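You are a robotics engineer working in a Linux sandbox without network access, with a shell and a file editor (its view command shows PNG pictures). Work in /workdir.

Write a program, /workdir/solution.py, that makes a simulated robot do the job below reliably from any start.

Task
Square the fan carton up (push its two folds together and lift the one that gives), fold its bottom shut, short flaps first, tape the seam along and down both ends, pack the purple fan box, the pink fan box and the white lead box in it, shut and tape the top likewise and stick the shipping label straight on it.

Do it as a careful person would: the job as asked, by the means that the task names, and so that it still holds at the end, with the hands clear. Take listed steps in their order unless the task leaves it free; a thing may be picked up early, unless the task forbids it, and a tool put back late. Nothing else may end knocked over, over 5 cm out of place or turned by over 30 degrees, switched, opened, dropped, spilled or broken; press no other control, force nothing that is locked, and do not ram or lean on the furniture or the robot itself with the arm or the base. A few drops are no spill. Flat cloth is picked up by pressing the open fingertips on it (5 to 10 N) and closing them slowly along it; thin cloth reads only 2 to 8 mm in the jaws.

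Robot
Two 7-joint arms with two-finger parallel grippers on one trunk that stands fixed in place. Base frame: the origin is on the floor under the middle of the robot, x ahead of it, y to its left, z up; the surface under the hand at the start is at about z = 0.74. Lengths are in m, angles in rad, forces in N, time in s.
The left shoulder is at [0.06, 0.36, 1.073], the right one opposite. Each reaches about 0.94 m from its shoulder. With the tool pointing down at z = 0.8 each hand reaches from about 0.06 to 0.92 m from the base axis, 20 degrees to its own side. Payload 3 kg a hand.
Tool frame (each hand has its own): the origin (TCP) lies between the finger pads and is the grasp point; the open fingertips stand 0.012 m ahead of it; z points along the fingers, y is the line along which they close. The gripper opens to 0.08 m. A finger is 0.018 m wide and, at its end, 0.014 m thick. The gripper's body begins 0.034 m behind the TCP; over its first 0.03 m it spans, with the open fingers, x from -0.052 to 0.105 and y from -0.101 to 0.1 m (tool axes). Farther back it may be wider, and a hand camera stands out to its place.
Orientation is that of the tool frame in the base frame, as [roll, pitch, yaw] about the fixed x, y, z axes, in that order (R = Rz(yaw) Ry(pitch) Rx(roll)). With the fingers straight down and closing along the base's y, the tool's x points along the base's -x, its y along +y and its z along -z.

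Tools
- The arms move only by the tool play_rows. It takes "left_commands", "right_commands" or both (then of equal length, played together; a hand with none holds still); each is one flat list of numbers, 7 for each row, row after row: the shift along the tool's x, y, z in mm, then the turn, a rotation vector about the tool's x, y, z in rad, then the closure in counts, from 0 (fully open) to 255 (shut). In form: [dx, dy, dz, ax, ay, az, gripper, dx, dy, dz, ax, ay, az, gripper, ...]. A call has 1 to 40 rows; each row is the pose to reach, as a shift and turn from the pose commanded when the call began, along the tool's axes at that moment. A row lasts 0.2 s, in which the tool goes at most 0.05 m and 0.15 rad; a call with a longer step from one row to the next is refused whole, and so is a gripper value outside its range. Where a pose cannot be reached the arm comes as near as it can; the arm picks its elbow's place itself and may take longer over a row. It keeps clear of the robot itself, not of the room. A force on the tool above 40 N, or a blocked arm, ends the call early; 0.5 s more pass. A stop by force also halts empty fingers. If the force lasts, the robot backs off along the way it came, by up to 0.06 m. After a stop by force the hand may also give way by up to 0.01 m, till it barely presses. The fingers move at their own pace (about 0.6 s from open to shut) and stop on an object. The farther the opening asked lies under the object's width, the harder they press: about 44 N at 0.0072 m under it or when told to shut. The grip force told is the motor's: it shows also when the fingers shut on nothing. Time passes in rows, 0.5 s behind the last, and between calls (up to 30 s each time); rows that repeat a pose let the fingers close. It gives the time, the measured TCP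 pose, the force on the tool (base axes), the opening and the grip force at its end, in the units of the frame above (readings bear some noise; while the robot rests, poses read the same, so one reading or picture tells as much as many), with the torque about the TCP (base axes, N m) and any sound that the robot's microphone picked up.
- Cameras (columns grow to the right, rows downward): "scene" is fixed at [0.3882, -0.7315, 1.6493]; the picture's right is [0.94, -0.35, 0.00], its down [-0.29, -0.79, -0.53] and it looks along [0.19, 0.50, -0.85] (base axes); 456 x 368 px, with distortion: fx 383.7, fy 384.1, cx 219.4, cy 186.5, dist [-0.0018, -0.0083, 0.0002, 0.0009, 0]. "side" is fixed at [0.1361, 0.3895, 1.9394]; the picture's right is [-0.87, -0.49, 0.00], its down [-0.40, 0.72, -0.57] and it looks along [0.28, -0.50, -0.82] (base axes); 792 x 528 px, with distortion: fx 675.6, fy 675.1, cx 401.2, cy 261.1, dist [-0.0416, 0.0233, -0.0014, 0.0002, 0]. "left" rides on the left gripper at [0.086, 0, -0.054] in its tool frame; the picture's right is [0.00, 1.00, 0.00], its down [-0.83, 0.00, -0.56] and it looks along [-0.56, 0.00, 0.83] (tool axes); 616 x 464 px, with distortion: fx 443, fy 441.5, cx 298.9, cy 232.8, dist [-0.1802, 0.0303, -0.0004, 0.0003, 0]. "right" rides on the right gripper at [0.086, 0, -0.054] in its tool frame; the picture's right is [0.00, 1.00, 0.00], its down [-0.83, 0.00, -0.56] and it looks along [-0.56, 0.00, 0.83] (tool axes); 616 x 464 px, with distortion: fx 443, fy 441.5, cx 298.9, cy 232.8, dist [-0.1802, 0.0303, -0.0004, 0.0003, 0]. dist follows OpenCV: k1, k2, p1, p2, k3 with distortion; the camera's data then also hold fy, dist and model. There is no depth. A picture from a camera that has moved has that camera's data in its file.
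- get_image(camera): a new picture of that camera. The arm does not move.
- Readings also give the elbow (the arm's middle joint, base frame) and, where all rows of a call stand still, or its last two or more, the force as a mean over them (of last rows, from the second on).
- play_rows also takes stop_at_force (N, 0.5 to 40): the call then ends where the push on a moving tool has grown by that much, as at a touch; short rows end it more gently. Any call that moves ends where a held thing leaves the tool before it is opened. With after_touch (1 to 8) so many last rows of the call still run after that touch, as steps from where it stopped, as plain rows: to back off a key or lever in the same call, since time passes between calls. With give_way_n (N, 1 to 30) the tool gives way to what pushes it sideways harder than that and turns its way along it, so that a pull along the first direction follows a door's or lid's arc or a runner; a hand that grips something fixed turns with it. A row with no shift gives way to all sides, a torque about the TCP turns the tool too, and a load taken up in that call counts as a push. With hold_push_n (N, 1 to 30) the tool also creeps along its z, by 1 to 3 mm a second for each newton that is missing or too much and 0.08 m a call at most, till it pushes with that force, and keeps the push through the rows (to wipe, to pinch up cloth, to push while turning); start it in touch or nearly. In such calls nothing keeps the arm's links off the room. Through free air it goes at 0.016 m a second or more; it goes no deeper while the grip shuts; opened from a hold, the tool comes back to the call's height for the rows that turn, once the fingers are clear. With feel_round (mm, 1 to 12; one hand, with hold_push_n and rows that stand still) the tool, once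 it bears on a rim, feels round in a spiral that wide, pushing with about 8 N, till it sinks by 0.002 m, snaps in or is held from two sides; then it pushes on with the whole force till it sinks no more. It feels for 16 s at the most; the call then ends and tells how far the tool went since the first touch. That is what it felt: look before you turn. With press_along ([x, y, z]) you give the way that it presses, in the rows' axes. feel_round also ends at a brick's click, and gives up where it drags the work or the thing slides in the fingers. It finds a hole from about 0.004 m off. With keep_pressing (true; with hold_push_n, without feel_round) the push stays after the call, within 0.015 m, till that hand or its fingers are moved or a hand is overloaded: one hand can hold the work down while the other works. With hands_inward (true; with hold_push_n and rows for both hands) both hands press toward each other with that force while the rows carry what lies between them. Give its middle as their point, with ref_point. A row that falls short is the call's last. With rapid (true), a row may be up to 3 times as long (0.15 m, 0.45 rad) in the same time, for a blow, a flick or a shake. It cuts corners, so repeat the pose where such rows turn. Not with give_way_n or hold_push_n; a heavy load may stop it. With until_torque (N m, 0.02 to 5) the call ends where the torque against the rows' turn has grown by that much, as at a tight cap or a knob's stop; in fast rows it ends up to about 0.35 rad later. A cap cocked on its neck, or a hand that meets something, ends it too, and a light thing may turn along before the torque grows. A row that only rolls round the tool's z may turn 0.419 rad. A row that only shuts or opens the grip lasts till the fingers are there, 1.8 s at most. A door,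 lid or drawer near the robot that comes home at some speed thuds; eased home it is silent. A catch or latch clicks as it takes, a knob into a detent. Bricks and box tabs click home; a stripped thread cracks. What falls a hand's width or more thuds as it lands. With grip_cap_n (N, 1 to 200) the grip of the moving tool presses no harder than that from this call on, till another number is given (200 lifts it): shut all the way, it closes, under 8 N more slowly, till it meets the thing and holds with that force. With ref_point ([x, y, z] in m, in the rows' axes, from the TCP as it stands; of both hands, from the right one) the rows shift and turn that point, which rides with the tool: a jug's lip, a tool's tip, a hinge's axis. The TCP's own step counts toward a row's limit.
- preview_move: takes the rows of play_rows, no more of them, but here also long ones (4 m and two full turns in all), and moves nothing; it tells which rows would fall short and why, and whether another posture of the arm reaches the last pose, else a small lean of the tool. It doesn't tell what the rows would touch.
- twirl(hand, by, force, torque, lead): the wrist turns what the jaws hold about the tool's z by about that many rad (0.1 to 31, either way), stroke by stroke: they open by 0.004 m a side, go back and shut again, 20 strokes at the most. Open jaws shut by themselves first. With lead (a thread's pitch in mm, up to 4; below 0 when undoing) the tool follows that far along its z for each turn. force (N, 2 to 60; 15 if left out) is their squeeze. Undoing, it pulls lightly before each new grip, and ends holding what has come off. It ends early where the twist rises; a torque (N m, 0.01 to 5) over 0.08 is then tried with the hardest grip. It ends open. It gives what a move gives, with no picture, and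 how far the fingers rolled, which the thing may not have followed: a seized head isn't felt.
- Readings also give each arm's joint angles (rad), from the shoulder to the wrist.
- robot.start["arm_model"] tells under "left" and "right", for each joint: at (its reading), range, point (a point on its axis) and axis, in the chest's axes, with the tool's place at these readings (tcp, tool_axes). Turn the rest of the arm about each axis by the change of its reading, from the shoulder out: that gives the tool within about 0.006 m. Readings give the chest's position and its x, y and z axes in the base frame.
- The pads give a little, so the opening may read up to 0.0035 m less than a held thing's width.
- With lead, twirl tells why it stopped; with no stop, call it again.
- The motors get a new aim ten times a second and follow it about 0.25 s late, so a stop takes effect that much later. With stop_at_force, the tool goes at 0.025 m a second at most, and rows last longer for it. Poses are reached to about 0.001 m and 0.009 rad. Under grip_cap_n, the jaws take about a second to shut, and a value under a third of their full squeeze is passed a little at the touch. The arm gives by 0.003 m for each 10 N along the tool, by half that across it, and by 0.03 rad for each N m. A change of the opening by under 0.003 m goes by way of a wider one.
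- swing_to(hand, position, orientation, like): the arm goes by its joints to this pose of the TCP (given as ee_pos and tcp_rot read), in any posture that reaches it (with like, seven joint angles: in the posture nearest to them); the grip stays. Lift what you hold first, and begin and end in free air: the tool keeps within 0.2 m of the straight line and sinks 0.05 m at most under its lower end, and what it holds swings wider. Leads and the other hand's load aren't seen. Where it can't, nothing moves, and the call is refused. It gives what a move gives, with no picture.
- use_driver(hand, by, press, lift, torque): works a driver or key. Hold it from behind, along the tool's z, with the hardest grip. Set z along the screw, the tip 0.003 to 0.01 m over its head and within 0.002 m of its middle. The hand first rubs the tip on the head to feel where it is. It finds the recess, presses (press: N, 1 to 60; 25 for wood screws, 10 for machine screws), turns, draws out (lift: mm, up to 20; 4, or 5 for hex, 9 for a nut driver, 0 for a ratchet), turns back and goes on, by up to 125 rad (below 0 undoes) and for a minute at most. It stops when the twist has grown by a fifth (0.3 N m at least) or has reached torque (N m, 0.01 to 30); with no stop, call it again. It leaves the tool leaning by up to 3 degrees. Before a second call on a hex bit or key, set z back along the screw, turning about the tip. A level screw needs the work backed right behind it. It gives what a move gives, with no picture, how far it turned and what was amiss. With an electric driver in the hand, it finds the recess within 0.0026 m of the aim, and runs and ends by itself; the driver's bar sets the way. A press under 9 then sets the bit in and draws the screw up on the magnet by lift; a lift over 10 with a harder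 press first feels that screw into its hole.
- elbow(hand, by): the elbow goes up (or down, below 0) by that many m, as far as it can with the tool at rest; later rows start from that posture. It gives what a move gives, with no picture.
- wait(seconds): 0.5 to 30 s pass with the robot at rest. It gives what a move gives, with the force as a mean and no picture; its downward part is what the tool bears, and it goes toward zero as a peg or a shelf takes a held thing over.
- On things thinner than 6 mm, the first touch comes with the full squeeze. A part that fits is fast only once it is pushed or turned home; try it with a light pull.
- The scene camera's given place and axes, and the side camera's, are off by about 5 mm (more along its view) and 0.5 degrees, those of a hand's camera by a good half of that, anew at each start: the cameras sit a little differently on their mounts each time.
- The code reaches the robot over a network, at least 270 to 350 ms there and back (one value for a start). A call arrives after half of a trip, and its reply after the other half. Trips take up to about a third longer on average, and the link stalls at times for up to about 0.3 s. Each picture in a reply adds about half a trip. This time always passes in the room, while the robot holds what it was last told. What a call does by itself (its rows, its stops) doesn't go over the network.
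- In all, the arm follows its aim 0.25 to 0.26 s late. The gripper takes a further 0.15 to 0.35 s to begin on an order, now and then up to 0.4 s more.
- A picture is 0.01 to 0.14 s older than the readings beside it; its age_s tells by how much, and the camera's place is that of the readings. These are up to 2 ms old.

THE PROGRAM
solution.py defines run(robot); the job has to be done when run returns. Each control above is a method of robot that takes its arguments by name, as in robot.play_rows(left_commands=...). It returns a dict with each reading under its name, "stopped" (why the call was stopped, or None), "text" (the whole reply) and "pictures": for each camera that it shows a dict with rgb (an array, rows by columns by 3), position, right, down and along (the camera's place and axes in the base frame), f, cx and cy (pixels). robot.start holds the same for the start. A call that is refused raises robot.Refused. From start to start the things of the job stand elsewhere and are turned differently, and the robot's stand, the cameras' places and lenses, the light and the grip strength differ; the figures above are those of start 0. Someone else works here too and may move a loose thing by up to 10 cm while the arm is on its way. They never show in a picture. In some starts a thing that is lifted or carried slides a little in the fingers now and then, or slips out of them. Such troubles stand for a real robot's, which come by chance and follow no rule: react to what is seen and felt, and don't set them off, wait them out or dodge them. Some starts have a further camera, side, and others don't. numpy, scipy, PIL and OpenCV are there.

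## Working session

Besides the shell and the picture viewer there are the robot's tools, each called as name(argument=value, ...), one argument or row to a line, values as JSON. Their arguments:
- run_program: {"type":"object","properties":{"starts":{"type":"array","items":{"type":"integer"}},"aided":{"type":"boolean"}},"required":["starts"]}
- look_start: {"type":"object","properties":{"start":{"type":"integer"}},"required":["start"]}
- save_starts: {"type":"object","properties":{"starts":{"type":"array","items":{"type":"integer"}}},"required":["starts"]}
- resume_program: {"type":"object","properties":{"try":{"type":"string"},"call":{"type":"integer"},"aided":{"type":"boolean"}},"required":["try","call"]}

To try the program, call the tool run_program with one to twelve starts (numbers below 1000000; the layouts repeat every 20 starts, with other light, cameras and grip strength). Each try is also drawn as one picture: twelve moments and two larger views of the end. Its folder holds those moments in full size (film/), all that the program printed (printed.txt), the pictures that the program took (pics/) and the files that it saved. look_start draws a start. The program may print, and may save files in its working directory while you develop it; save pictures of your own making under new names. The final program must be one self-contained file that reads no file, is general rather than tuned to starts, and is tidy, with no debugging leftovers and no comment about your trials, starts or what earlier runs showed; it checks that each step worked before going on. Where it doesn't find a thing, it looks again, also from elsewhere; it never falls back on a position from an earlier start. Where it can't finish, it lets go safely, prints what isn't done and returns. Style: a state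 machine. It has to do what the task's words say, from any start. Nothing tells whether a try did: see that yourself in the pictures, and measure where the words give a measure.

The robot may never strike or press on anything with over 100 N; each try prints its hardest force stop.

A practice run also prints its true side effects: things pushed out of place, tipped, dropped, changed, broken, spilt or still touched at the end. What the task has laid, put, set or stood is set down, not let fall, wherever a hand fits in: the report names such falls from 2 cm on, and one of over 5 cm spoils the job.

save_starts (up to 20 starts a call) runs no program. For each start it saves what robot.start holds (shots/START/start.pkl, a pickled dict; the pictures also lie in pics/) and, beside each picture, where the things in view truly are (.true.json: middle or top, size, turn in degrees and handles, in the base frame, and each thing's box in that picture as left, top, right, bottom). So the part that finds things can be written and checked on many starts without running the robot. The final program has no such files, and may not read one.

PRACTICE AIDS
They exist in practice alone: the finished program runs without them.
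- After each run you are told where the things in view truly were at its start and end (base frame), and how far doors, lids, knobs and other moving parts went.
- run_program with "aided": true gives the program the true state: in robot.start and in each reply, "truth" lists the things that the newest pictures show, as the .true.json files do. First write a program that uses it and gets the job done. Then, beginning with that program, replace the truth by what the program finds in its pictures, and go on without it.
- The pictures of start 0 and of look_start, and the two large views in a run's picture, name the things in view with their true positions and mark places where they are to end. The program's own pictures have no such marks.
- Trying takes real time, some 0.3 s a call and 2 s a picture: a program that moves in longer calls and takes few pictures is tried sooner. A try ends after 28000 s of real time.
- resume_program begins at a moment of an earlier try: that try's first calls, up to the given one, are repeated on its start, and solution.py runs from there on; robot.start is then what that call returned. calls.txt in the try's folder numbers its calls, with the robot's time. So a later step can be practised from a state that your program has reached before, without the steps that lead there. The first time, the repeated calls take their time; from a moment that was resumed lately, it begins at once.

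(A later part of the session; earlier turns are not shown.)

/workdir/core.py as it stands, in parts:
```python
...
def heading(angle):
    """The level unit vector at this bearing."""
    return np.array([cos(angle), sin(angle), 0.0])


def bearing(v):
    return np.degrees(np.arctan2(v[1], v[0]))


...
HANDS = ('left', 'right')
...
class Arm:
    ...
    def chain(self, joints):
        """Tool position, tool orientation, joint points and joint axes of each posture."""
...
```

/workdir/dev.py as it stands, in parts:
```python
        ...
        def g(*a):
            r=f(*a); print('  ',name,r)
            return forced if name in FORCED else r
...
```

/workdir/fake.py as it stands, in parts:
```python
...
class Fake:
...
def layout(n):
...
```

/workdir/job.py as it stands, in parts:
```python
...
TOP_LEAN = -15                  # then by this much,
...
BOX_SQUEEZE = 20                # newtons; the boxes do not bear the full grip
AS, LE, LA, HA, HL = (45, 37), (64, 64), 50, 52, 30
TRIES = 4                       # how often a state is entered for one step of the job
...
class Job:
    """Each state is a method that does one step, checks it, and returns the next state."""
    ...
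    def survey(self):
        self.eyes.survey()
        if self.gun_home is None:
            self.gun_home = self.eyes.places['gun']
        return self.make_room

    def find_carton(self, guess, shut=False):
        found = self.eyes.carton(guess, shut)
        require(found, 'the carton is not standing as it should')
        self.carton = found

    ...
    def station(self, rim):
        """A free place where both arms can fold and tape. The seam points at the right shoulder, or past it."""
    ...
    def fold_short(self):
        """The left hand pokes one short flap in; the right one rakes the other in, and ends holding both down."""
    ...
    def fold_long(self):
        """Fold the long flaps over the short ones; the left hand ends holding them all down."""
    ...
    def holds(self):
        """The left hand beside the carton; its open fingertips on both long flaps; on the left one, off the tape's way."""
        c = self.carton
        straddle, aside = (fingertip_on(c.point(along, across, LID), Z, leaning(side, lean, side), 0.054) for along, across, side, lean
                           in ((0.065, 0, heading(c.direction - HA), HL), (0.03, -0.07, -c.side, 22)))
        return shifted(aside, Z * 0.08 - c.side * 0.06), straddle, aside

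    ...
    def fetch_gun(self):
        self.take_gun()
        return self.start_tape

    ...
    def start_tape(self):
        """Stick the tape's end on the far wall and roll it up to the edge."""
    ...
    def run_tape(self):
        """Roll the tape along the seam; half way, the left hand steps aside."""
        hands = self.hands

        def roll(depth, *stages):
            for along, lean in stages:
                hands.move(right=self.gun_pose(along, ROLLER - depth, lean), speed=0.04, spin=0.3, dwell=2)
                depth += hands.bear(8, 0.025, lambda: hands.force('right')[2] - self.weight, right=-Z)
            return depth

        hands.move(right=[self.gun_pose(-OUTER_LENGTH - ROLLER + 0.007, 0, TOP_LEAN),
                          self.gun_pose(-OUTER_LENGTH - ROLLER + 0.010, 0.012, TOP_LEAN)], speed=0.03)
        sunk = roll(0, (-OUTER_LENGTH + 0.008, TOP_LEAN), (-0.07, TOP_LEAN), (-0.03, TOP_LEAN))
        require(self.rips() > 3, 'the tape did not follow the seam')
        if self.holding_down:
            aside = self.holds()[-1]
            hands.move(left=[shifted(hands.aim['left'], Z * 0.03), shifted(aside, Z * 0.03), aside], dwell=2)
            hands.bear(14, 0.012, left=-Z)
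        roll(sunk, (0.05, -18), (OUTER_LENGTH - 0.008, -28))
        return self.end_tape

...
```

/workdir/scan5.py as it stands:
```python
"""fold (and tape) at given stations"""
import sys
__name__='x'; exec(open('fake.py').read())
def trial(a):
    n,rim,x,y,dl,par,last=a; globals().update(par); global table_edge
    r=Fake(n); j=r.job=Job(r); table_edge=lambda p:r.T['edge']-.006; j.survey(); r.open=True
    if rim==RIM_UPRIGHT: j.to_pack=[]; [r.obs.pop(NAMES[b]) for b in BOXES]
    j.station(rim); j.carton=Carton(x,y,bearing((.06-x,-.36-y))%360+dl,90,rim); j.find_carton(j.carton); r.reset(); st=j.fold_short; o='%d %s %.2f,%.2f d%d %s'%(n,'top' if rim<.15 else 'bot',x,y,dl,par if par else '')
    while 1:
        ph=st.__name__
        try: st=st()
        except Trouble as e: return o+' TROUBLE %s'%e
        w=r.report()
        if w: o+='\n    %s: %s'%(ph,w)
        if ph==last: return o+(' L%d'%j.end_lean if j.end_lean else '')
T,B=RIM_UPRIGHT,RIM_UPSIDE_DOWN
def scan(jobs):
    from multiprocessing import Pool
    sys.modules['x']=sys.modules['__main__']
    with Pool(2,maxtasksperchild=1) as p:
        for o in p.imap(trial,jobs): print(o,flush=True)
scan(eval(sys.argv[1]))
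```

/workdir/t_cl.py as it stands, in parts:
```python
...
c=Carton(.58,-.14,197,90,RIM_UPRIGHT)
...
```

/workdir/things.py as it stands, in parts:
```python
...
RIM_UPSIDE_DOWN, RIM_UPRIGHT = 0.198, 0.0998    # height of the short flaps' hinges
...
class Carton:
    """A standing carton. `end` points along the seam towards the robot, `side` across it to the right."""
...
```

```bash
cd /workdir && export OMP_NUM_THREADS=1 OPENBLAS_NUM_THREADS=1 && cat fakejob.py && cat sight.py eyes.py
```

```text
def require(*a): pass
NAMES=dict(purple='purple fan box',pink='pink fan box',white='white lead box',label='shipping label')
def truth_place(T,name):
    if name=='gun': g=T['red tape gun']; return np.array([*(np.array(g['centre'])+.035*heading(g['yaw'])+.009*heading(g['yaw']+90))[:2],g['yaw']])
    if name=='flat': c=T['fan carton']; return np.array([*(np.array(c['centre'])+.1*heading(c['yaw']))[:2],c['yaw']])
    t=T[NAMES[name]]; return np.array([*t['centre'][:2],180+wrap(t['yaw']+90-180,180)])
Eyes.shoot=lambda s,*h:[None]
def _spot(s,name,*a): s.places.setdefault(name,truth_place(s.robot.T,name)); return True
Eyes.spot=_spot; Eyes.unmoved=lambda *a:True
Eyes.handle_widths=lambda s:np.ones(3); Eyes.inside=lambda *a:True; Eyes.label_on=lambda *a:0; Job.rips=lambda s:9
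class _P: tape_on=lambda s,p,q:np.ones(len(p),bool)
def _shoot(s,*h): s.latest=[_P()]; return s.latest
Eyes.shoot=_shoot
Shape.find=lambda s,p,g,*a:(np.array(g)*([1,1,1,1]+[0]*(len(g)-4)),1)
seam_of=lambda p,c:c
_prep=Hands.prepare
def prep(s,*a,**k):
    r=s.robot; r.transit=1
    if 'clear_of' in k: r.open=False
    try: _prep(s,*a,**k)
    finally: r.transit=0
    if os.environ.get('V'): print('   ',sys._getframe(1).f_code.co_name,list(k),r.report())
Hands.prepare=prep
Hands.bear=lambda s,*a,**k:0.0
def _feel(s,along,up,lean): s.hands.move(right=s.gun_pose(along,up,lean)); return np.sign(along)*(OUTER_LENGTH+ROLLER)
Job.feel_wall=_feel
_take,_put=Job.take_gun,Job.put_gun
def take(s): r=s.hands.robot; r.skip={'red tape gun'}; _take(s); r.gun=True; r.skip=set()
def put(s,place):
    r=s.hands.robot; r.skip={'red tape gun'}; _put(s,place); r.gun=False; r.skip=set(); r.obs['red tape gun']=(np.array([*place[:2],.769])-.035*heading(place[2])-.009*heading(place[2]+90),*r.obs['red tape gun'][1:])
Job.take_gun,Job.put_gun=take,put
if os.environ.get('P'):
    _plan=Hands.plan
    def plan(s,*a,**k):
        r=_plan(s,*a,**k); f=sys._getframe(1)
        while not isinstance(f.f_locals.get('self'),Job): f=f.f_back
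        print('      plan',f.f_code.co_name,f.f_lineno,{h:(v[1],round(v[2],2)) for h,v in r.items()}); return r
    Hands.plan=plan
def one(n):
    global table_edge
    r=Fake(n); j=r.job=Job(r); table_edge=lambda p:r.T['edge']-.006; out='%2d'%n; st=j.survey; info=''; r.open=True
    if os.environ.get('TOP'):
        j.survey(); r.reset(); j.to_pack=[]; j.to_do=j.to_do[-2:]; [r.obs.pop(NAMES[b]) for b in BOXES]; j.carton=j.station(RIM_UPRIGHT); j.find_carton(j.carton); st=j.square; r.reset()
    while st:
        ph=st.__name__; r.skip=set()
        if ph=='pack': ph=j.to_pack[0]; r.obs.pop(NAMES[ph]); r.open=True
        if ph=='label': r.skip={'label feeder'}
        if ph=='stand_up': r.job=None
        try: st=st()
        except Trouble as e: out+='\n     %s TROUBLE %s'%(ph,e); break
        r.job=j
        p='%.2f,%.2f,%d'%tuple(j.carton.place[:3]) if j.carton else ''
        if ph=='start_tape': info+=' L%d'%j.end_lean; continue_=0
        if p not in info[-32:]: info+=' %s:%s'%(ph[:3],p)
        w=r.report()
        if w: out+='\n     %s: %s'%(ph,w)
        if ph==os.environ.get('END') or (os.environ.get('TOP') and ph=='stand_up' and 0): break
    return out[:2]+info+' t=%.0f'%r.time+out[2:]
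if __name__=='__main__':
    from multiprocessing import Pool
    if len(sys.argv)==2: print(one(int(sys.argv[1]))); sys.exit()
    with Pool(2) as p:
        for o in p.imap(one,[int(a) for a in sys.argv[1:]] or range(20)): print(o)


# ---------------------------------------------------------------------------
# Seeing. A thing is a few convex parts of one paint; it is found by fitting their outline to pictures.
# ---------------------------------------------------------------------------

LENS = np.array([0.086, 0, -0.054])     # a hand's camera, in the tool's frame
LENS_TILT = 34.2                        # between the fingers and its axis
FREE_TILT = 28                          # between the fingers and the middle of its free view
# Red over green and blue over green, as logarithms and against the table's; and how far they may be off.
PAINTS = {'card': (0.34, -0.46, 0.29), 'tape': (0.46, -0.66, 0.19), 'red': (1.0, -0.08, 0.42),
          'purple': (0.13, 0.26, 0.13), 'pink': (0.32, 0.09, 0.14), 'white': (0.05, -0.02, 0.14), 'table': (0, 0, 0.1)}


def watching(target, side, height, tilt):
    """The pose from which a hand's camera looks at a point, from `height` above it and `tilt` towards `side`."""
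    return pose(target + (Z + side * np.tan(np.radians(tilt))) * height, leaning(side, tilt - FREE_TILT, side), LENS)


def tones(rgb):
    red, green, blue = cv2.split(np.log(cv2.GaussianBlur(rgb.astype(np.float32), (0, 0), 0.9) + 4))
    return np.dstack([red - green, blue - green, green])


def table_tone(rgb):
    """The commonest greyish tone of a picture."""
    tone = tones(rgb).reshape(-1, 3)
    middle = np.array([-0.03, -0.04, np.median(tone[:, 2])])
    for spread in (0.25, 0.12, 0.06):
        near = (norm(tone[:, :2] - middle[:2], axis=1) < spread) & (abs(tone[:, 2] - middle[2]) < 0.5)
        middle = np.median(tone[near], axis=0)
    return middle


class Picture:
    def __init__(self, data, mount, grey, gap):
        self.told = pose(data['position'], np.column_stack([data['right'], data['down'], data['along']]))
        self.mount = mount
        self.focus, self.centre = np.array([data['f'], data['fy']]), np.array([data['cx'], data['cy']])
        self.lens = data['dist']
        self.tone = (tones(data['rgb']) - grey).astype(np.float32)
        self.free = np.ones(self.tone.shape[:2], np.float32)
        tool = pose(self.eye, rotation(self.turn[:, 0], LENS_TILT) @ axes(self.turn[:, 2], -self.turn[:, 1]), LENS)
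        for side in (-1, 1):
            finger = [(x, side * (gap / 2 + y), z) for x in (-0.012, 0.012)
                      for y, z in ((-0.002, TIP + 0.002), (0.016, TIP + 0.002), (0.028, -0.02), (0.028, -0.034), (-0.002, -0.034))]
            cv2.fillConvexPoly(self.free, cv2.convexHull(self.project(placed(finger, tool)).astype(np.int32)), 0)
        self.plain = cv2.cvtColor(data['rgb'], cv2.COLOR_RGB2GRAY)

    @property
    def eye(self):
        return (self.told @ self.mount.correction)[:3, 3]

    @property
    def turn(self):
        return (self.told @ self.mount.correction)[:3, :3]

    def landmarks(self):
        """The rays to the picture's telling spots, in the camera's axes, and what each spot looks like."""
        spots, looks = cv2.SIFT_create(1500, contrastThreshold=0.02).detectAndCompute(self.plain, self.free.astype(np.uint8))
        if len(spots) < 2:
            return np.empty((0, 3)), np.empty((0, 128), np.float32)
        bent = (np.array([[spot.pt] for spot in spots]) - 0.25 - self.centre) / self.focus
        straight = cv2.undistortPoints(bent, np.eye(3), np.array(self.lens))[:, 0]
        return np.column_stack([straight, np.ones(len(spots))]), looks

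    def project(self, points):
        x, y, z = np.moveaxis((points - self.eye) @ self.turn, -1, 0)
        x, y = x / np.maximum(z, 0.005), y / np.maximum(z, 0.005)
        k1, k2, p1, p2, k3 = self.lens
        r = np.minimum(x * x + y * y, 2)
        swell = 1 + r * (k1 + r * (k2 + r * k3))
        bent = [x * swell + 2 * p1 * x * y + p2 * (r + 2 * x * x), y * swell + p1 * (r + 2 * y * y) + 2 * p2 * x * y]
        return np.stack(bent, axis=-1) * self.focus + self.centre

    def cast(self, points, height):
        """Where the rays through these points meet a level plane."""
        return self.eye + (points - self.eye) * (height - self.eye[2]) / (points[:, 2:] - self.eye[2])

    def likeness(self, paint):
        """For each pixel, from 0 to 1, how like the paint it is; NaN where the fingers are."""
        red, blue, spread = PAINTS[paint]
        alike = 1 / (1 + (np.hypot(self.tone[..., 0] - red, self.tone[..., 1] - blue) / spread) ** 6)
        if paint == 'white':
            alike *= np.clip((self.tone[..., 2] - 0.07) / 0.25, 0, 1)
        if paint == 'table':
            alike *= self.tone[..., 2] > -0.6
        return np.where(self.free > 0, alike, np.nan).astype(np.float32)

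    def sample(self, image, points):
        pixels = self.project(points).astype(np.float32)
        return cv2.remap(image, pixels[..., 0], pixels[..., 1], cv2.INTER_LINEAR, borderValue=np.nan)

    def share(self, paint, points):
        """How much of these points shows the paint."""
        seen = self.sample(self.likeness(paint), np.array([points]))
        return np.nan_to_num(seen).sum() / max(np.isfinite(seen).sum(), 0.3 * len(points))

    def tape_on(self, points, side):
        """For each of these points on card, whether it is browner than the card to both sides of it."""
        blue = self.sample(np.where(self.free > 0, self.tone[..., 1] - self.tone[..., 0], np.nan),
                           points[:, None] + side * np.array([[-0.045], [0.045], [-0.008], [0.008]]))
        return blue[:, :2].mean(1) - blue[:, 2:].mean(1) > 0.25

    def plan_view(self, paint, height, low, high, step):
        """The likeness on a level rectangle, with x along the rows; and the points of it."""
        xs, ys = np.meshgrid(np.arange(low[0], high[0], step), np.arange(low[1], high[1], step), indexing='ij')
        grid = np.dstack([xs, ys, np.full_like(xs, height)])
        return self.sample(self.likeness(paint), grid), grid

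    def outline(self, parts):
        """Points along the outline of these parts, as weights of all their corners, and a step outward from each."""
        corners, weights, onward, owners, rings = np.vstack(parts), [], [], [], []
        one, first = np.eye(len(corners)), 0
        for k, part in enumerate(parts):
            shadow = self.cast(part, TABLE)[:, :2].astype(np.float32)
            ring = cv2.convexHull(shadow, returnPoints=False)[:, 0]
            rings.append(shadow[ring])
            for a, b in zip(first + ring, first + np.roll(ring, -1)):
                count = int(norm(corners[a] - corners[b]) / 0.005) + 1
                weights += [one[a] + (one[b] - one[a]) * (i + 0.5) / count for i in range(count)]
                onward += [corners[b] - corners[a]] * count
                owners += [k] * count
            first += len(part)
        points = np.array(weights) @ corners
        outward = np.cross(points - self.eye, onward)
        outward /= norm(outward, axis=1, keepdims=True) + 1e-12
        beyond = self.cast(points + outward * 0.004, TABLE)
        bare = [all(cv2.pointPolygonTest(ring, (x, y), False) < 0 for ring in rings) for x, y, _ in beyond]
        return np.array(weights)[bare], outward[bare]


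class Mount:
    """How a hand's camera really sits: so that the rays to a spot from two of its pictures meet."""

    def __init__(self):
        self.views, self.sightings = [], []
        self.correction = np.eye(4)

    def learn(self, picture):
        rays, looks = picture.landmarks()
        for camera, old_rays, old_looks in self.views:
            if len(rays) and len(old_rays) and norm((camera - picture.told)[:3, 3]) > 0.05:
                self.sightings += [(camera, old_rays[best.trainIdx], picture.told, rays[best.queryIdx])
                                   for best, second in cv2.BFMatcher().knnMatch(looks, old_looks, k=2)
                                   if best.distance < 0.75 * second.distance]
        self.views.append((picture.told, rays, looks))
        if len(self.sightings) < 60:
            return
        first, first_ray, second, second_ray = map(np.array, zip(*self.sightings))

        def correction(errors):
            return pose(errors[:3] * 0.003, Rotation.from_rotvec(errors[3:] * 0.005).as_matrix())

        def misses(errors):
            a, b = first @ correction(errors), second @ correction(errors)
            u, v = (a[:, :3, :3] @ first_ray[..., None])[..., 0], (b[:, :3, :3] @ second_ray[..., None])[..., 0]
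            across_u, across_v = np.cross(u, (b - a)[:, :3, 3]), np.cross(v, (b - a)[:, :3, 3])
            return picture.focus[0] * (across_u * v).sum(1) / np.sqrt((across_u ** 2 + across_v ** 2).sum(1))

        errors, missed = np.zeros(6), misses(np.zeros(6))
        slopes = np.array([misses(nudge) - missed for nudge in np.eye(6)]).T
        for pixels in np.geomspace(8, 0.8, 20):
            trust = 1 / (1 + ((missed + slopes @ errors) / pixels) ** 2) ** 2
            errors = -np.linalg.solve(slopes.T * trust @ slopes + pixels ** 2 * np.eye(6), slopes.T * trust @ missed)
        self.correction = correction(errors)


class Shape:
    """`parts(place)` gives the corners of each convex part; `units` are small steps of each number of a place."""

    def __init__(self, paint, parts, units=(0.001, 0.001, 0.5)):
        self.paint, self.parts, self.units = paint, parts, np.array(units)

    @classmethod
    def rigid(cls, paint, *parts):
        return cls(paint, lambda place: [placed(part, lying(place)) for part in parts])

    @classmethod
    def carton(cls, rim, shut):
        """Its place is x, y, direction and corner, and then how far each flap leans in, unless they are shut."""
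        def parts(place):
            carton = Carton(*place[:4], rim)
            return [carton.walls()] + ([] if shut else carton.flaps(place[4:]))
        return cls('card', parts, (0.001, 0.001, 0.5, 0.5) + (() if shut else (0.5,) * 4))

    def candidates(self, picture, guess, reach, sweep, count):
        """The places within `reach` and `sweep` of the guess where the picture has most of this shape, and how much."""
        top = np.vstack(self.parts(guess))[:, 2].max()
        size = norm(picture.cast(np.vstack(self.parts(guess)), top)[:, :2] - guess[:2], axis=1).max()
        step = max(0.004, size / 40)
        half = int(size / step) + 6
        view, grid = picture.plan_view(self.paint, top, guess[:2] - reach - half * step, guess[:2] + reach + half * step, step)
        without_print = binary_fill_holes(cv2.morphologyEx(np.nan_to_num(view), cv2.MORPH_CLOSE, np.ones((3, 3))) > 0.5)
        seen = np.isfinite(view).astype(np.float32)
        view = seen * (without_print - np.float32(0.4))

        def mean_under(mask):
            total, share = (cv2.matchTemplate(image, mask / mask.sum(), cv2.TM_CCORR) for image in (view, seen))
            return total / np.maximum(share, 0.5)

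        found = []
        for turn in np.arange(-sweep, sweep + 1, 5):
            place = np.array([*guess[:2], guess[2] + turn, *guess[3:]])
            body = np.zeros((2 * half + 1,) * 2, np.float32)
            for part in self.parts(place):
                shadow = (picture.cast(part, top)[:, :2] - guess[:2])[:, ::-1] / step + half
                cv2.fillConvexPoly(body, cv2.convexHull(shadow.round().astype(np.int32)), 1)
            match = mean_under(body) - mean_under(cv2.dilate(body, np.ones((7, 7))) - body)
            for i, j in np.argwhere((match == cv2.dilate(match, np.ones((9, 9)))) & (match > 0.3)):
                found.append((np.array([*grid[i + half, j + half, :2], *place[2:]]), match[i, j]))
        best = []
        for place, match in sorted(found, key=lambda entry: -entry[1]):
            if len(best) < count and all(norm((place - other)[:3] / [0.02, 0.02, 15]) > 1 for other, _ in best):
                best.append((place, match))
        return best

    def fit(self, pictures, place, reaches=(0.024, 0.014, 0.008, 0.005, 0.004, 0.004)):
        """The place near this one that fits the pictures best, and the share of the outline that is then seen."""
        place = np.array(place, float)
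        likenesses = [picture.likeness(self.paint) for picture in pictures]
        for reach in reaches:
            parts = self.parts(place)
            corners = np.vstack(parts)
            nudged = np.array([np.vstack(self.parts(place + nudge)) - corners for nudge in np.diag(self.units)])
            slopes, misses, strengths = [], [], []
            for picture, likeness in zip(pictures, likenesses):
                weights, outward = picture.outline(parts)
                points = weights @ corners
                step = norm(points - picture.eye, axis=1).mean() / picture.focus[0] / 2     # half a pixel
                offsets = np.arange(-int(reach / step) - 4, int(reach / step) + 5) * step
                across = picture.sample(likeness, points[:, None] + outward[:, None] * offsets[:, None])
                seen = np.isfinite(across[:, len(offsets) // 2])
                offsets = offsets[4:-4]
                drop = np.clip(np.nan_to_num(across[:, :-8] - across[:, 8:]), 0, 1) ** 2
                best = (drop * np.exp(-(offsets / reach) ** 2)).argmax(1)
                drop *= abs(np.arange(len(offsets)) - best[:, None]) <= 4
                misses.append((drop @ offsets / (drop.sum(1) + 1e-9))[seen])
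                strengths.append(np.clip(drop.max(1) * 4, 0, 1)[seen])
                slopes.append(((weights @ nudged) * outward).sum(2).T[seen])
            slopes, misses, strengths = np.vstack(slopes), np.hstack(misses), np.hstack(strengths)
            change = np.zeros(len(place))
            for _ in range(5):
                trust = strengths / (1 + ((misses - slopes @ change) / (reach / 2)) ** 2) ** 2
                change = np.linalg.solve(slopes.T * trust @ slopes + 1e-7 * np.eye(len(place)), slopes.T * trust @ misses)
            place += change * self.units
        return place, (strengths * (abs(misses - slopes @ change) < 0.003)).sum() / max(len(misses), 25)

    def find(self, pictures, guess, reach, sweep, count=3):
        """The best place round the guess, and how sure it is, from 0 to 1."""
        best = (None, 0)
        for picture in pictures:
            for place, match in self.candidates(picture, np.array(guess, float), np.array(reach), sweep, count):
                place, seen = self.fit([picture], place)
                best = max(best, (place, np.sqrt(seen * match)), key=lambda entry: entry[1])
        return best if best[0] is None else (self.fit(pictures, best[0], (0.008, 0.005, 0.005))[0], best[1])


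SHAPES = {'flat': Shape.rigid('card', block(2 * FLAT_HALF - 0.008, 0.301, 0.009, 0.003), block(2 * FLAT_HALF, WALL, 0.009, 0.003)),
          'gun': Shape.rigid('red', HANDLE, disc(0.036, 0.053)),
          'label': Shape.rigid('white', block(LABEL_LENGTH, LABEL_WIDTH, FEEDER_HEIGHT, FEEDER_HEIGHT - 0.0001)),
          'purple': Shape.rigid('purple', block(*BOXES['purple'])),
          'pink': Shape.rigid('pink', block(*BOXES['pink'])),
          'white': Shape.rigid('white', block(*BOXES['white'], BOXES['white'][2] - 0.0001))}


def table_edge(pictures):
    """The x at which the table's top begins."""
    views = [picture.plan_view('table', TABLE, (0.1, -0.6), (0.8, 0.5), 0.004) for picture in pictures]
    rows = np.hstack([view for view, _ in views])
    is_table = np.nansum(rows, axis=1) > 0.25 * np.isfinite(rows).sum(1) + 1
    begins = np.flatnonzero(np.convolve(is_table, np.ones(8), 'valid') == 8)
    return views[0][1][begins[0], 0, 0] if len(begins) and begins[0] else None


def seam_of(picture, carton):
    """The shut carton, moved onto the dark line between its long flaps; or None if there is no such line."""
    alongs, step = np.linspace(-0.11, 0.11, 45), 0.0005
    acrosses = np.arange(-70, 71) * step
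    brightness = np.where(picture.free > 0, picture.tone[..., 2], np.nan).astype(np.float32)
    view = picture.sample(brightness, carton.point(alongs[:, None, None], acrosses[:, None], LID))
    groove = np.clip(np.nan_to_num(np.minimum(view[:, :-16], view[:, 16:]) - view[:, 8:-8]), 0, 0.5)
    lines = [(offset, slope) for offset in range(-36, 37) for slope in range(-24, 25)]
    depths = np.array([groove[range(45), np.round(62 + offset + slope * alongs / 0.11).astype(int)].mean() for offset, slope in lines])
    if depths.max() < 0.06:
        return None
    offset, slope = np.array(lines)[depths > 0.9 * depths.max()].mean(0) * step
    x, y, _ = carton.point(0, offset, 0)
    return Carton(x, y, carton.direction + np.degrees(slope / 0.11), carton.corner, carton.rim)


def handle_pivot(widths_before, widths_now):
    """By how much the gun's handle has tipped up towards the camera, which makes it look wider."""
    return np.degrees(0.66 * (1 - np.percentile(widths_before / np.maximum(widths_now, 1), 70)))


class Eyes:
    """Finds things with the hands' cameras, and remembers where they were last seen."""

    def __init__(self, robot, hands):
        self.robot, self.hands = robot, hands
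        self.grey, self.places, self.edge, self.latest = {}, {}, None, []
        self.mounts = {hand: Mount() for hand in HANDS}

    def shoot(self, *hands):
        pictures = []
        for hand in hands:
            data = self.robot.get_image(camera=hand)['pictures'][hand]
            if hand not in self.grey:
                self.grey[hand] = table_tone(data['rgb'])
            picture = Picture(data, self.mounts[hand], self.grey[hand], self.hands.gap(hand))
            if len(picture.mount.views) < 7:
                picture.mount.learn(picture)
            pictures.append(picture)
        self.latest = pictures
        return pictures

    def look(self, **poses):
        self.hands.prepare(**{hand: [p] for hand, p in poses.items()})
        return self.shoot(*poses)

    def lookout(self, hand, target, side, height, tilt):
        """A pose for looking at a point from about this bearing, drawn in towards the shoulder as far as need be."""
        offset = heading(side) * height * np.tan(np.radians(tilt))
        reach = (target + offset - self.hands.arms[hand].shoulder) * [1, 1, 0]
        offset -= reach * max(0, 1 - 0.46 / norm(reach))
        return watching(target, unit(offset), height, np.degrees(np.arctan2(norm(offset), height)))

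    def spot(self, name, pictures, guess, reach, sweep):
        """Tells whether the pictures show the thing round the guess, and notes its place."""
        place, sureness = SHAPES[name].find(pictures, guess, reach, sweep)
        if sureness > (0.78 if name == 'white' else 0.62):
            self.places[name] = place
            return True
        return False

    def survey(self):
        """Find the table's edge and everything that the job needs."""
        self.places.clear()
        for ahead, aside in ((0.53, 0), (0.64, 0.07), (0.46, -0.07)):
            pictures = self.look(left=watching(np.array([ahead, aside + 0.14, TABLE]), -X, 0.72, 10),
                                 right=watching(np.array([ahead, aside - 0.42, TABLE]), -X, 0.72, 10))
            self.look(left=watching(np.array([ahead + 0.03, 0.10, TABLE]), heading(100), 0.55, 22),
                      right=watching(np.array([ahead + 0.05, -0.32, TABLE]), heading(265), 0.55, 20))
            self.edge = self.edge or table_edge(pictures)
            for name, (x, y, direction), reach, sweep in (
                    ('flat', (0.18, -0.28, -90), (0.15, 0.3), 40), ('gun', (0.25, -0.58, 0), (0.2, 0.3), 60),
                    ('label', (0.32, 0.08, 180), (0.15, 0.3), 60), *[(box, (0.18, 0.12, 180), (0.2, 0.4), 90) for box in BOXES]):
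                if self.edge and name not in self.places:
                    self.spot(name, pictures, (self.edge + x, y, direction), reach, sweep)
            if len(self.places) == len(SHAPES):
                return
        raise Trouble('not found: %s' % ', '.join(set(SHAPES) - set(self.places)))

    def search(self, name, hand):
        """Look for a thing that is not where it was, from one side after another."""
        last = self.places[name]
        for side in (180, 130, 230):
            if self.spot(name, self.look(**{hand: self.lookout(hand, lying(last)[:3, 3], side, 0.62, 14)}), last, 0.25, 90):
                return
        raise Trouble('not found: %s' % name)

    def unmoved(self, name, pictures):
        last = self.places[name]
        place, seen = SHAPES[name].fit(pictures, last, (0.012, 0.008, 0.005))
        return seen > 0.45 and norm((place - last) / [0.008, 0.008, 3]) < 1

    def views(self, carton, height, hands=HANDS):
        """Sets of pictures of the standing carton, each from other sides."""
        for turn, up in ((0, height), (20, 0.52), (-20, 0.52)):
            sides = {'left': 125 + turn, 'right': 265 + turn}
            yield self.look(**{hand: self.lookout(hand, carton.point(0, 0, 0), sides[hand], up, 29) for hand in hands})

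    def carton(self, guess, shut=False):
        """The standing carton, measured near where it should be; or None."""
        for pictures in self.views(guess, 0.42 if shut else 0.48):
            place, sureness = Shape.carton(guess.rim, shut).find(pictures, [*guess.place, *[0] * (0 if shut else 4)], 0.12, 30)
            if sureness > 0.62:
                return Carton(*place[:4], guess.rim)
        return None

    def seam(self, guess):
        """The carton, measured by its seam, while the left hand holds it shut."""
        for pictures in self.views(guess, 0.42, ['right']):
            place, sureness = Shape.carton(guess.rim, True).find(pictures, guess.place, 0.05, 15)
            found = sureness > 0.5 and seam_of(pictures[0], Carton(*place, guess.rim))
            if found:
                return found
        raise Trouble('the flaps are not shut')

    def handle_widths(self):
        """How wide the gun's handle looks in the right hand, at a few places along it."""
        picture, = self.shoot('right')
        grid = np.dstack(np.broadcast_arrays(np.linspace(0.058, 0.075, 9)[:, None], np.arange(-0.018, 0.018, 0.0001), -0.015))
        return (picture.sample(picture.likeness('red'), placed(grid, self.hands.measured('right'))) > 0.5).sum(1)

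    def taped(self, carton):
        """Tells whether tape runs along the seam in the latest pictures, and down both ends."""
        seam = carton.point(np.linspace(-0.115, 0.115, 24)[:, None], 0, LID)
        found = [np.any([picture.tape_on(seam, carton.side) for picture in self.latest], axis=0)]
        self.hands.park('left')
        for sign, beyond, height in ((1, 0.12, 0.5), (-1, 0.075, 0.38)):
            wall = carton.point(sign * OUTER_LENGTH, 0, LID - np.linspace(0.012, 0.036, 7)[:, None])
            offset, height = sign * carton.end * beyond + carton.side * 0.14, TABLE + height - wall[3, 2]
            view = watching(wall[3], unit(offset), height, np.degrees(np.arctan2(norm(offset), height)))
            picture, = self.look(right=turned(view, Y, 12 * sign, placed(LENS, view)))
            found.append(picture.tape_on(wall, carton.side))
        return min(map(np.mean, found)) > 0.8

    def inside(self, carton, name, end):
        """Tells whether the latest pictures show this box in the carton, at its far end (-1), middle (0) or near end (1)."""
        length, width, height = BOXES[name]
        top = [carton.point(end * (LENGTH - width) / 2 + along * width, across * length, height - WALL)
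               for along in np.linspace(-0.4, 0.4, 9) for across in np.linspace(-0.45, 0.45, 19)]
        return min(picture.share('card', top) for picture in self.latest) < 0.75

    def label_on(self, carton, across):
        """How far askew the label is on the shut carton in the latest pictures; or None if it is not there."""
        height = carton.rim + LID
        shape = Shape.rigid('white', block(LABEL_LENGTH, LABEL_WIDTH, height + 0.0001, height))
        place, sureness = shape.find(self.latest, (*carton.point(0, across, 0)[:2], carton.direction), 0.05, 30)
        return place[2] - carton.direction if sureness > 0.62 else None
```

```bash
cd /workdir && export OMP_NUM_THREADS=1 OPENBLAS_NUM_THREADS=1 && time timeout 570 python3 fake.py 1 3 5 14 19 4 7 13 2>&1 | cut -c1-260
```

```text
 1 sta:0.38,-0.17,221 squ:0.43,-0.06,234 L-66 tur:0.41,-0.12,180 squ:0.38,-0.08,237 L-66 t=1060
     fold_short: AA 0.017 l:h/knob@fol335
     fold_long: AA 0.010 l:l7/f23@fol363
     start_tape: rJ 0.014 j6@sta465
     turn_over: rC -0.013 leaflet:link15@tur571
     white: rC 0.006 carton:12@pac649
     fold_short: AA 0.017 l:h/knob@fol335
     fold_long: AA 0.022 l:h/knob@fol363
     start_tape: rC -0.013 leaflet:link15@sta471
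     label: AA -0.043 l:f23/f14@lab726; HH -0.002 r15/back@lab727
 3 sta:0.46,-0.36,221 squ:0.51,-0.31,202 L-60 tur:0.46,-0.36,180 squ:0.46,-0.29,205 L-66 t=1060
     stand_up: lJ 0.060 j5@pla239
     check_standing: rC -0.005 carton:17@loo25
     fold_short: AA 0.017 l:h/knob@fol335
     fold_long: AA 0.015 l:l7/f23@fol363
     start_tape: AA 0.023 l:l7/el@sta471
     white: rC 0.003 label:h18@pac650
     fold_short: AA 0.017 l:h/knob@fol335
     fold_long: AA -0.020 l:f7/sh~@loo25
     fetch_gun: AA -0.020 l:f7/sh~@clo138
     start_tape: AA -0.020 l:f7/sh~@sta465
     run_tape: AA -0.021 l:f7/sh@run502
     label: AA 0.008 r:sh/f0@lab726
 5 sta:0.43,-0.25,221 squ:0.48,-0.18,219 L-66 tur:0.46,-0.22,180 squ:0.43,-0.24,213 L-66 t=1009
     fold_short: AA 0.017 l:h/knob@fol335
     fold_long: AA 0.008 l:l7/f19@fol364
     start_tape: AA 0.022 l:l7/el@sta471
     fold_short: AA 0.017 l:h/knob@fol335
     fold_long: AA -0.011 l:f7/sh~@loo25
     fetch_gun: AA 0.020 l:f14/sh@clo138
     start_tape: AA -0.011 l:f7/sh@sta465
     run_tape: AA -0.029 l:f7/sh@run502
     label: AA -0.013 l:l7/sh@lab726
14 sta:0.38,-0.25,221 squ:0.43,-0.18,221 L-48 tur:0.41,-0.22,180 squ:0.38,-0.24,215 L-66 t=1011
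     check_standing: rE -0.008 [ 0.4  -0.4   1.08]@loo25
     fold_short: AA 0.017 l:h/knob@fol335
     fold_long: AA 0.012 l:f0/sh~@loo25
     start_tape: AA 0.025 l:f0/sh~@sta465
     square: rE -0.003 [ 0.32 -0.32  0.93]@car282; rJ 0.000 j4@car282
     fold_short: rJ 0.072 j4@fol329; AA 0.017 l:h/knob@fol335
     fold_long: AA 0.005 l:f7/sh@loo25
     fetch_gun: AA -0.012 l:f0/sh~@clo138
     start_tape: rC 0.006 leaflet:link15@sta471; AA -0.013 l:f0/sh@sta465
     run_tape: AA -0.038 l:f0/sh@run502
     end_tape: rC 0.002 handle@end511; AA 0.013 l:f0/sh@end523
     label: AA -0.041 l:f0/sh@lab726
19 sta:0.38,-0.24,221 squ:0.43,-0.17,223 L-66 tur:0.41,-0.22,180 squ:0.38,-0.23,217 L-66 t=1038
     stand_up: rJ 0.015 j2@pla239
     fold_short: AA 0.017 l:h/knob@fol335
     fold_long: AA 0.012 l:l7/f14@fol363
     start_tape: AA 0.024 l:f0/sh~@sta465
     square: rE -0.003 [ 0.32 -0.32  0.93]@car282; rJ 0.000 j4@car282
     fold_short: AA 0.017 l:h/knob@fol335
     fold_long: AA -0.006 l:f7/sh@fol364
     fetch_gun: AA -0.010 l:f0/sh~@clo138
     start_tape: rC 0.005 leaflet:link15@sta471; AA -0.010 l:f0/sh@sta465
     run_tape: AA -0.034 l:f0/sh@run502
     end_tape: rC 0.004 handle@end511; AA 0.018 l:f0/sh@end523
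     label: AA -0.037 l:f0/sh@lab726
 4 sta:0.43,-0.24,221 squ:0.48,-0.13,214 L-54 tur:0.46,-0.15,180 squ:0.43,-0.20,219 L-66 t=1004
     fold_long: AA -0.001 l:l7/f7@fol364
     turn_over: lC 0.002 purple:h54@tur580
     white: lC 0.007 label:h56@pac649
     fold_short: AA 0.017 l:h/knob@fol335
     fold_long: AA 0.002 l:f7/sh~@loo25
     start_tape: AA 0.002 l:f7/sh~@sta465
     run_tape: AA -0.013 l:f7/sh@run502
     label: AA 0.023 l:l7/sh@lab726
 7 sta:0.43,-0.15,221 squ:0.48,-0.10,214 L-54 tur:0.46,-0.12,180 squ:0.43,-0.05,225 L-54 t=1008
     fold_long: AA -0.003 l:l7/f14@fol364
     white: rC 0.008 carton:12@pac649
     fold_long: AA 0.022 l:h/knob@fol363
     label: AA 0.018 l:f23/f14@lab726
13 sta:0.48,-0.32,221 squ:0.53,-0.24,198 L-54 tur:0.46,-0.27,180 squ:0.48,-0.30,203 L-66 t=1013
     check_standing: rC -0.005 carton:44@loo25
     fold_long: AA -0.002 l:l7/f19@fol364
     fold_short: AA 0.017 l:h/knob@fol335
     fold_long: AA -0.014 l:f7/sh~@loo25
     fetch_gun: AA -0.014 l:f7/sh~@clo138
     start_tape: AA -0.014 l:f7/sh~@sta465
     run_tape: AA -0.013 l:f14/sh@run502
     label: AA 0.021 l:f0/sh@lab726
real	2m5.674s
user	4m1.413s
sys	0m0.177s
```

```bash
cd /workdir && export OMP_NUM_THREADS=1 OPENBLAS_NUM_THREADS=1 && cat > lay2.py <<'E'
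__name__='x'; exec(open('fake.py').read())
for n in range(20):
    T=layout(n); f=T['label feeder']; L=T.get('leaflet'); g=T['red tape gun']; tr=T.get('red scrap tray')
    print(n,'edge %.2f'%T['edge'],'feeder %.2f %.2f %d'%(f['centre'][0]-T['edge'],f['centre'][1],f['yaw']),'leaf',L and '%.2f %.2f %d %s'%(L['centre'][0]-T['edge'],L['centre'][1],L['yaw'],np.round(L['size'],2)),'gun %.2f %.2f'%(g['centre'][0]-T['edge'],g['centre'][1]),'tray',tr and '%.2f %.2f'%(tr['centre'][0]-T['edge'],tr['centre'][1]))
print({k:v for k,v in T.items()}.keys())
E
python3 lay2.py; ls shots/14/pics
```

```text
0 edge 0.36 feeder 0.34 -0.04 -90 leaf 0.53 -0.39 -90 [0.42 0.19 0.26] gun 0.20 -0.70 tray 0.29 0.28
1 edge 0.21 feeder 0.36 0.14 -84 leaf 0.51 0.64 -90 [0.42 0.19 0.26] gun 0.19 -0.47 tray 0.29 0.47
2 edge 0.41 feeder 0.34 0.05 -94 leaf None gun 0.17 -0.59 tray None
3 edge 0.29 feeder 0.34 -0.01 -91 leaf None gun 0.22 -0.68 tray None
4 edge 0.26 feeder 0.34 0.11 -90 leaf 0.53 -0.24 -90 [0.42 0.19 0.26] gun 0.19 -0.56 tray 0.29 0.42
5 edge 0.26 feeder 0.33 0.06 -90 leaf 0.53 -0.29 -90 [0.42 0.19 0.26] gun 0.20 -0.61 tray None
6 edge 0.36 feeder 0.35 0.13 -103 leaf 0.49 -0.30 -93 [0.42 0.19 0.26] gun 0.20 -0.52 tray 0.29 0.42
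7 edge 0.26 feeder 0.33 0.16 -90 leaf 0.53 -0.19 -90 [0.42 0.19 0.26] gun 0.20 -0.51 tray None
8 edge 0.26 feeder 0.40 0.08 -115 leaf 0.55 -0.28 -90 [0.42 0.19 0.26] gun 0.19 -0.54 tray 0.29 0.42
9 edge 0.35 feeder 0.34 0.00 -89 leaf None gun 0.26 -0.70 tray None
10 edge 0.36 feeder 0.36 0.11 -78 leaf None gun 0.24 -0.58 tray 0.29 0.42
11 edge 0.37 feeder 0.34 0.10 -127 leaf None gun 0.18 -0.58 tray None
12 edge 0.31 feeder 0.38 0.01 -90 leaf None gun 0.21 -0.67 tray 0.29 0.33
13 edge 0.31 feeder 0.37 -0.02 -87 leaf 0.53 -0.33 -81 [0.42 0.19 0.26] gun 0.19 -0.68 tray None
14 edge 0.21 feeder 0.34 0.06 -90 leaf 0.51 0.54 -90 [0.42 0.19 0.26] gun 0.20 -0.61 tray 0.29 0.38
15 edge 0.31 feeder 0.34 0.06 -90 leaf 0.53 -0.29 -90 [0.42 0.19 0.26] gun 0.20 -0.61 tray 0.29 0.38
16 edge 0.42 feeder 0.32 0.07 -91 leaf 0.53 -0.25 -86 [0.42 0.19 0.26] gun 0.17 -0.60 tray None
17 edge 0.51 feeder 0.35 0.04 -94 leaf None gun 0.26 -0.61 tray 0.29 0.38
18 edge 0.44 feeder 0.34 0.03 -107 leaf None gun 0.17 -0.66 tray None
19 edge 0.21 feeder 0.37 0.06 -90 leaf 0.51 -0.32 -89 [0.42 0.19 0.26] gun 0.20 -0.58 tray 0.29 0.38
dict_keys(['fan carton', 'purple fan box', 'fan carton inside', 'pink fan box', 'white lead box', 'shipping label', 'leaflet', 'fan carton left top flap', 'fan carton front top flap', 'label feeder', 'fan carton back top flap', 'fan carton left wall', 'red scrap tray', 'fan carton back wall', 'new impeller', 'fan carton left bottom flap', 'red tape gun', 'edge', 'leaf'])
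000_left.json
000_left.png
000_left.true.json
000_right.json
000_right.png
000_right.true.json
000_scene.json
000_scene.png
000_scene.true.json
000_side.json
000_side.png
000_side.true.json
```

```bash
cd /workdir && export OMP_NUM_THREADS=1 OPENBLAS_NUM_THREADS=1 && python3 - <<'E'
s=open('job.py').read()
s=s.replace("AS, LE, LA, HA, HL = (45, 37), (64, 64), 50, 52, 30","AS, SA, LA, HA, HL, PA = (45, 37), 0.065, 50, 52, 30, -0.03")
s=s.replace("in ((0.065, 0, heading(c.direction - HA), HL)","in ((SA, 0.007, heading(c.direction - HA), HL)")
s=s.replace("(-0.07, TOP_LEAN), (-0.03, TOP_LEAN))","(-0.07, TOP_LEAN), (PA, TOP_LEAN))")
open('job.py','w').write(s)
E
time timeout 570 python3 scan5.py "[(n,T,x,y,16,dict(HA=ha,HL=hl,SA=sa),'end_tape') for n,x,y in((14,.38,-.24),(3,.46,-.29)) for ha,hl,sa in((70,30,.065),(70,42,.065),(70,30,.045),(70,42,.045),(75,50,.05))]" 2>&1 | cut -c1-200
```

```text
14 top 0.38,-0.24 d16 {'HA': 70, 'HL': 30, 'SA': 0.065}
    fold_short: AA 0.017 l:h/knob@fol335
    fold_long: AA -0.024 l:f30/el@fol364; HH -0.005 r20/body@fol364
    fetch_gun: AA -0.021 l:f7/sh~@clo138
    start_tape: rC 0.005 leaflet:link15@sta471; AA -0.015 l:f7/sh@sta471
    run_tape: AA -0.029 l:f0/sh@run502; HH 0.008 r121/body@run502 L-66
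14 top 0.38,-0.24 d16 {'HA': 70, 'HL': 42, 'SA': 0.065}
    fold_short: AA 0.017 l:h/knob@fol335
    fold_long: AA 0.012 l:h/knob@fol363; HH 0.006 r84/fing@fol364
    fetch_gun: AA 0.022 l:f0/col@clo138
    start_tape: rC 0.005 leaflet:link15@sta471; AA 0.015 l:f0/sh@sta471
    run_tape: AA -0.012 l:f0/sh@run502
    end_tape: AA 0.021 l:f0/sh@end520 L-66
14 top 0.38,-0.24 d16 {'HA': 70, 'HL': 30, 'SA': 0.045}
    fold_short: AA 0.017 l:h/knob@fol335
    fold_long: AA -0.031 l:f30/el@fol364; HH -0.015 r20/body@fol364
    fetch_gun: AA -0.016 l:f7/sh~@clo138
    start_tape: rC 0.005 leaflet:link15@sta471; AA -0.014 l:f7/sh@sta471
    run_tape: AA -0.019 l:f0/sh@run502; HH 0.002 r121/body@run502 L-66
14 top 0.38,-0.24 d16 {'HA': 70, 'HL': 42, 'SA': 0.045}
    fold_short: AA 0.017 l:h/knob@fol335
    fold_long: AA 0.005 l:h/knob@fol364; HH 0.001 r84/fing@fol364
    start_tape: rC 0.005 leaflet:link15@sta471; AA 0.018 l:f0/sh@rol452
    run_tape: AA -0.007 r:sh/f0@run502
    end_tape: AA 0.021 l:f0/sh@end523 L-66
14 top 0.38,-0.24 d16 {'HA': 75, 'HL': 50, 'SA': 0.05}
    fold_short: AA 0.017 l:h/knob@fol335
    fold_long: AA 0.011 l:h/knob@fol364; HH 0.002 r84/fing@fol364
    fetch_gun: AA 0.023 l:f7/sh~@clo138
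    start_tape: rC 0.005 leaflet:link15@sta471
    run_tape: AA -0.004 l:f0/sh@run502
    end_tape: AA 0.021 l:f0/sh@end523 L-66
3 top 0.46,-0.29 d16 {'HA': 70, 'HL': 30, 'SA': 0.065}
    fold_short: lC 0.006 label:h53@fol336; AA 0.017 l:h/knob@fol335
    fold_long: AA -0.020 l:f7/sh~@loo25; HH -0.005 r20/body@fol364
    fetch_gun: AA -0.020 l:f7/sh~@clo138
    start_tape: AA -0.020 l:f7/sh~@sta465
    run_tape: AA -0.005 l:f14/sh@rol492; HH 0.008 r121/body@run502 L-66
3 top 0.46,-0.29 d16 {'HA': 70, 'HL': 42, 'SA': 0.065}
    fold_short: lC 0.006 label:h53@fol336; AA 0.017 l:h/knob@fol335
    fold_long: AA -0.010 l:f7/sh~@loo25; HH 0.006 r84/fing@fol364
    fetch_gun: AA -0.010 l:f7/sh~@clo138
    start_tape: AA -0.010 l:f7/sh@sta465
    run_tape: AA -0.026 l:f7/sh@run502 L-66
3 top 0.46,-0.29 d16 {'HA': 70, 'HL': 30, 'SA': 0.045}
    fold_short: lC 0.006 label:h53@fol336; AA 0.017 l:h/knob@fol335
    fold_long: AA -0.010 l:h/knob@fol364; HH -0.015 r20/body@fol364
    fetch_gun: AA 0.007 l:f14/sh@tak391
    start_tape: AA 0.001 l:f14/sh~@sta465
    run_tape: AA 0.006 l:f14/sh@rol492; HH 0.002 r121/body@run502 L-66
3 top 0.46,-0.29 d16 {'HA': 70, 'HL': 42, 'SA': 0.045}
    fold_short: lC 0.006 label:h53@fol336; AA 0.017 l:h/knob@fol335
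    fold_long: AA -0.002 l:f7/sh~@loo25; HH 0.001 r84/fing@fol364
    fetch_gun: AA -0.002 l:f7/sh~@clo138
    start_tape: AA -0.003 l:f7/sh~@sta465
    run_tape: AA -0.006 l:f14/sh@run502 L-66
3 top 0.46,-0.29 d16 {'HA': 75, 'HL': 50, 'SA': 0.05}
    fold_short: lC 0.006 label:h53@fol336; AA 0.017 l:h/knob@fol335
    fold_long: AA 0.011 l:h/knob@fol364; HH 0.002 r84/fing@fol364
    fetch_gun: AA 0.009 l:f14/sh@tak391
    start_tape: AA 0.003 l:f14/sh~@sta465
    run_tape: AA 0.009 l:f14/sh@rol492 L-66
real	0m24.259s
user	0m47.023s
sys	0m0.156s
```

```bash
cd /workdir && export OMP_NUM_THREADS=1 OPENBLAS_NUM_THREADS=1 && cat > t_hold.py <<'E'
import sys
__name__='x'; exec(open('fake.py').read())
n,x,y=3,.46,-.29
HA,HL,SA=70,42,.05
r=Fake(n); j=r.job=Job(r); table_edge=lambda p:r.T['edge']-.006; j.survey(); r.open=True
j.to_pack=[]; j.station(RIM_UPRIGHT); j.carton=Carton(x,y,bearing((.06-x,-.36-y))%360+16,90,RIM_UPRIGHT); j.find_carton(j.carton)
def show(t):
    for h in HANDS:
        p,R,P,A=r.arms[h].chain(r.q[h][None]); print(t,h,r.q[h],'el',P[0,3],'wr',P[0,4],'tcp',p[0],'ax2',A[0,1],'ax6',A[0,5])
j.fold_short(); show('short'); j.fold_long(); show('long'); j.fetch_gun(); j.start_tape(); show('start'); j.run_tape(); show('run')
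a=r.arms['left']; print(a.low,a.high)
E
P=1 python3 t_hold.py
```

```text
      plan survey 72 {'right': (array([-0.23, -0.39, -0.  ,  2.22, -0.07,  1.61, -0.23]), np.float64(0.0)), 'left': (array([ 0.15, -0.47, -0.  ,  2.34,  0.05,  1.58,  0.14]), np.float64(0.0))}
      plan survey 72 {'right': (array([-0.24, -0.4 , -0.  ,  2.3 , -0.15,  1.22, -1.68]), np.float64(0.0)), 'left': (array([ 0.14, -0.48, -0.  ,  2.41, -0.11,  1.24, -1.22]), np.float64(0.0))}
      plan find_carton 78 {'right': (array([-0.51, -0.25, -0.  ,  2.08,  0.02,  1.32, -2.  ]), np.float64(0.0)), 'left': (array([ 0.15, -0.47, -0.  ,  2.42,  0.06,  1.14, -0.84]), np.float64(0.0))}
      plan fold_short 327 {'right': (array([-1.59, -0.45,  0.9 ,  2.05,  0.12,  1.47,  0.35]), np.float64(0.18)), 'left': (array([ 0.14, -0.47, -0.  ,  2.34,  1.08,  1.6 , -0.35]), np.float64(0.01))}
short left [ 0.4   0.58  0.23  1.64  1.15  1.14 -0.53] el [0.27 0.25 1.29] wr [0.56 0.03 1.13] tcp [ 0.55 -0.15  1.  ] ax2 [0.39 0.92 0.  ] ax6 [-0.28  0.57 -0.77]
short right [-2.   -0.46  1.97  2.46  1.03  1.16  0.3 ] el [ 0.2  -0.24  1.34] wr [ 0.45 -0.36  1.07] tcp [ 0.46 -0.31  0.85] ax2 [ 0.91 -0.41  0.  ] ax6 [0.75 0.64 0.16]
      plan fold_long 355 {'left': (array([-0.98, -0.83,  0.9 ,  2.35,  1.51,  1.42, -1.64]), np.float64(1.44))}
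      plan fold_long 359 {'right': (array([-1.58, -0.44,  0.9 ,  2.07,  0.35,  1.37, -1.25]), np.float64(1.4))}
      plan fold_long 369 {'right': (array([ 0.56, -0.44, -0.9 ,  2.07, -0.33,  1.37, -1.71]), np.float64(1.73))}
long left [-1.03 -1.5   1.87  1.62  1.83  0.57 -0.46] el [-0.04  0.05  1.07] wr [ 0.24 -0.2   0.96] tcp [ 0.41 -0.31  0.86] ax2 [-0.86  0.52  0.  ] ax6 [ 0.38  0.87 -0.3 ]
long right [ 0.54 -0.64 -0.55  2.22 -0.3   1.48 -1.38] el [-0.03 -0.46  1.37] wr [ 0.36 -0.45  1.41] tcp [ 0.45 -0.44  1.21] ax2 [-0.51  0.86  0.  ] ax6 [-0.11  0.99  0.02]
      plan close_in 138 {'right': (array([-1.58, -0.44,  0.9 ,  2.07,  0.35,  1.37, -0.71]), np.float64(2.71))}
      plan <lambda> 462 {'right': (array([-0.34, -0.12, -0.3 ,  1.86,  1.22,  2.63,  0.95]), np.float64(4.95))}
      plan <lambda> 462 {'right': (array([-0.66, -0.11, -0.  ,  1.85,  1.24,  2.66,  0.93]), np.float64(5.08))}
      plan <lambda> 462 {'right': (array([-0.66, -0.11, -0.  ,  1.85,  1.24,  2.66,  0.93]), np.float64(4.93))}
      plan <lambda> 462 {'right': (array([-0.34, -0.12, -0.3 ,  1.86,  1.22,  2.63,  0.95]), np.float64(4.36))}
      plan start_tape 465 {'right': (array([-0.34, -0.12, -0.3 ,  1.86,  1.22,  2.63,  0.95]), np.float64(4.95))}
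start left [-1.03 -1.5   1.87  1.62  1.83  0.57 -0.46] el [-0.04  0.05  1.07] wr [ 0.24 -0.2   0.96] tcp [ 0.41 -0.31  0.86] ax2 [-0.86  0.52  0.  ] ax6 [ 0.38  0.87 -0.3 ]
start right [-0.09  0.54 -0.07  1.84  1.13  2.    0.46] el [ 0.29 -0.39  1.3 ] wr [ 0.61 -0.45  1.08] tcp [ 0.57 -0.24  1.01] ax2 [0.09 1.   0.  ] ax6 [0.71 0.35 0.61]
run left [-1.02 -1.29  1.84  1.84  1.68  0.98 -0.9 ] el [-0.03  0.05  1.14] wr [ 0.28 -0.15  1.03] tcp [ 0.4  -0.24  0.86] ax2 [-0.85  0.52  0.  ] ax6 [ 0.24  0.93 -0.29]
run right [-0.3   0.02 -0.28  2.53  0.63  2.07 -0.16] el [ 0.14 -0.41  1.39] wr [ 0.37 -0.56  1.12] tcp [ 0.31 -0.36  1.03] ax2 [0.29 0.96 0.  ] ax6 [0.85 0.41 0.32]
[-2.86 -1.73 -2.86  0.5  -2.86 -0.58 -3.65] [2.86 1.73 2.86 3.04 2.86 3.12 2.08]
```

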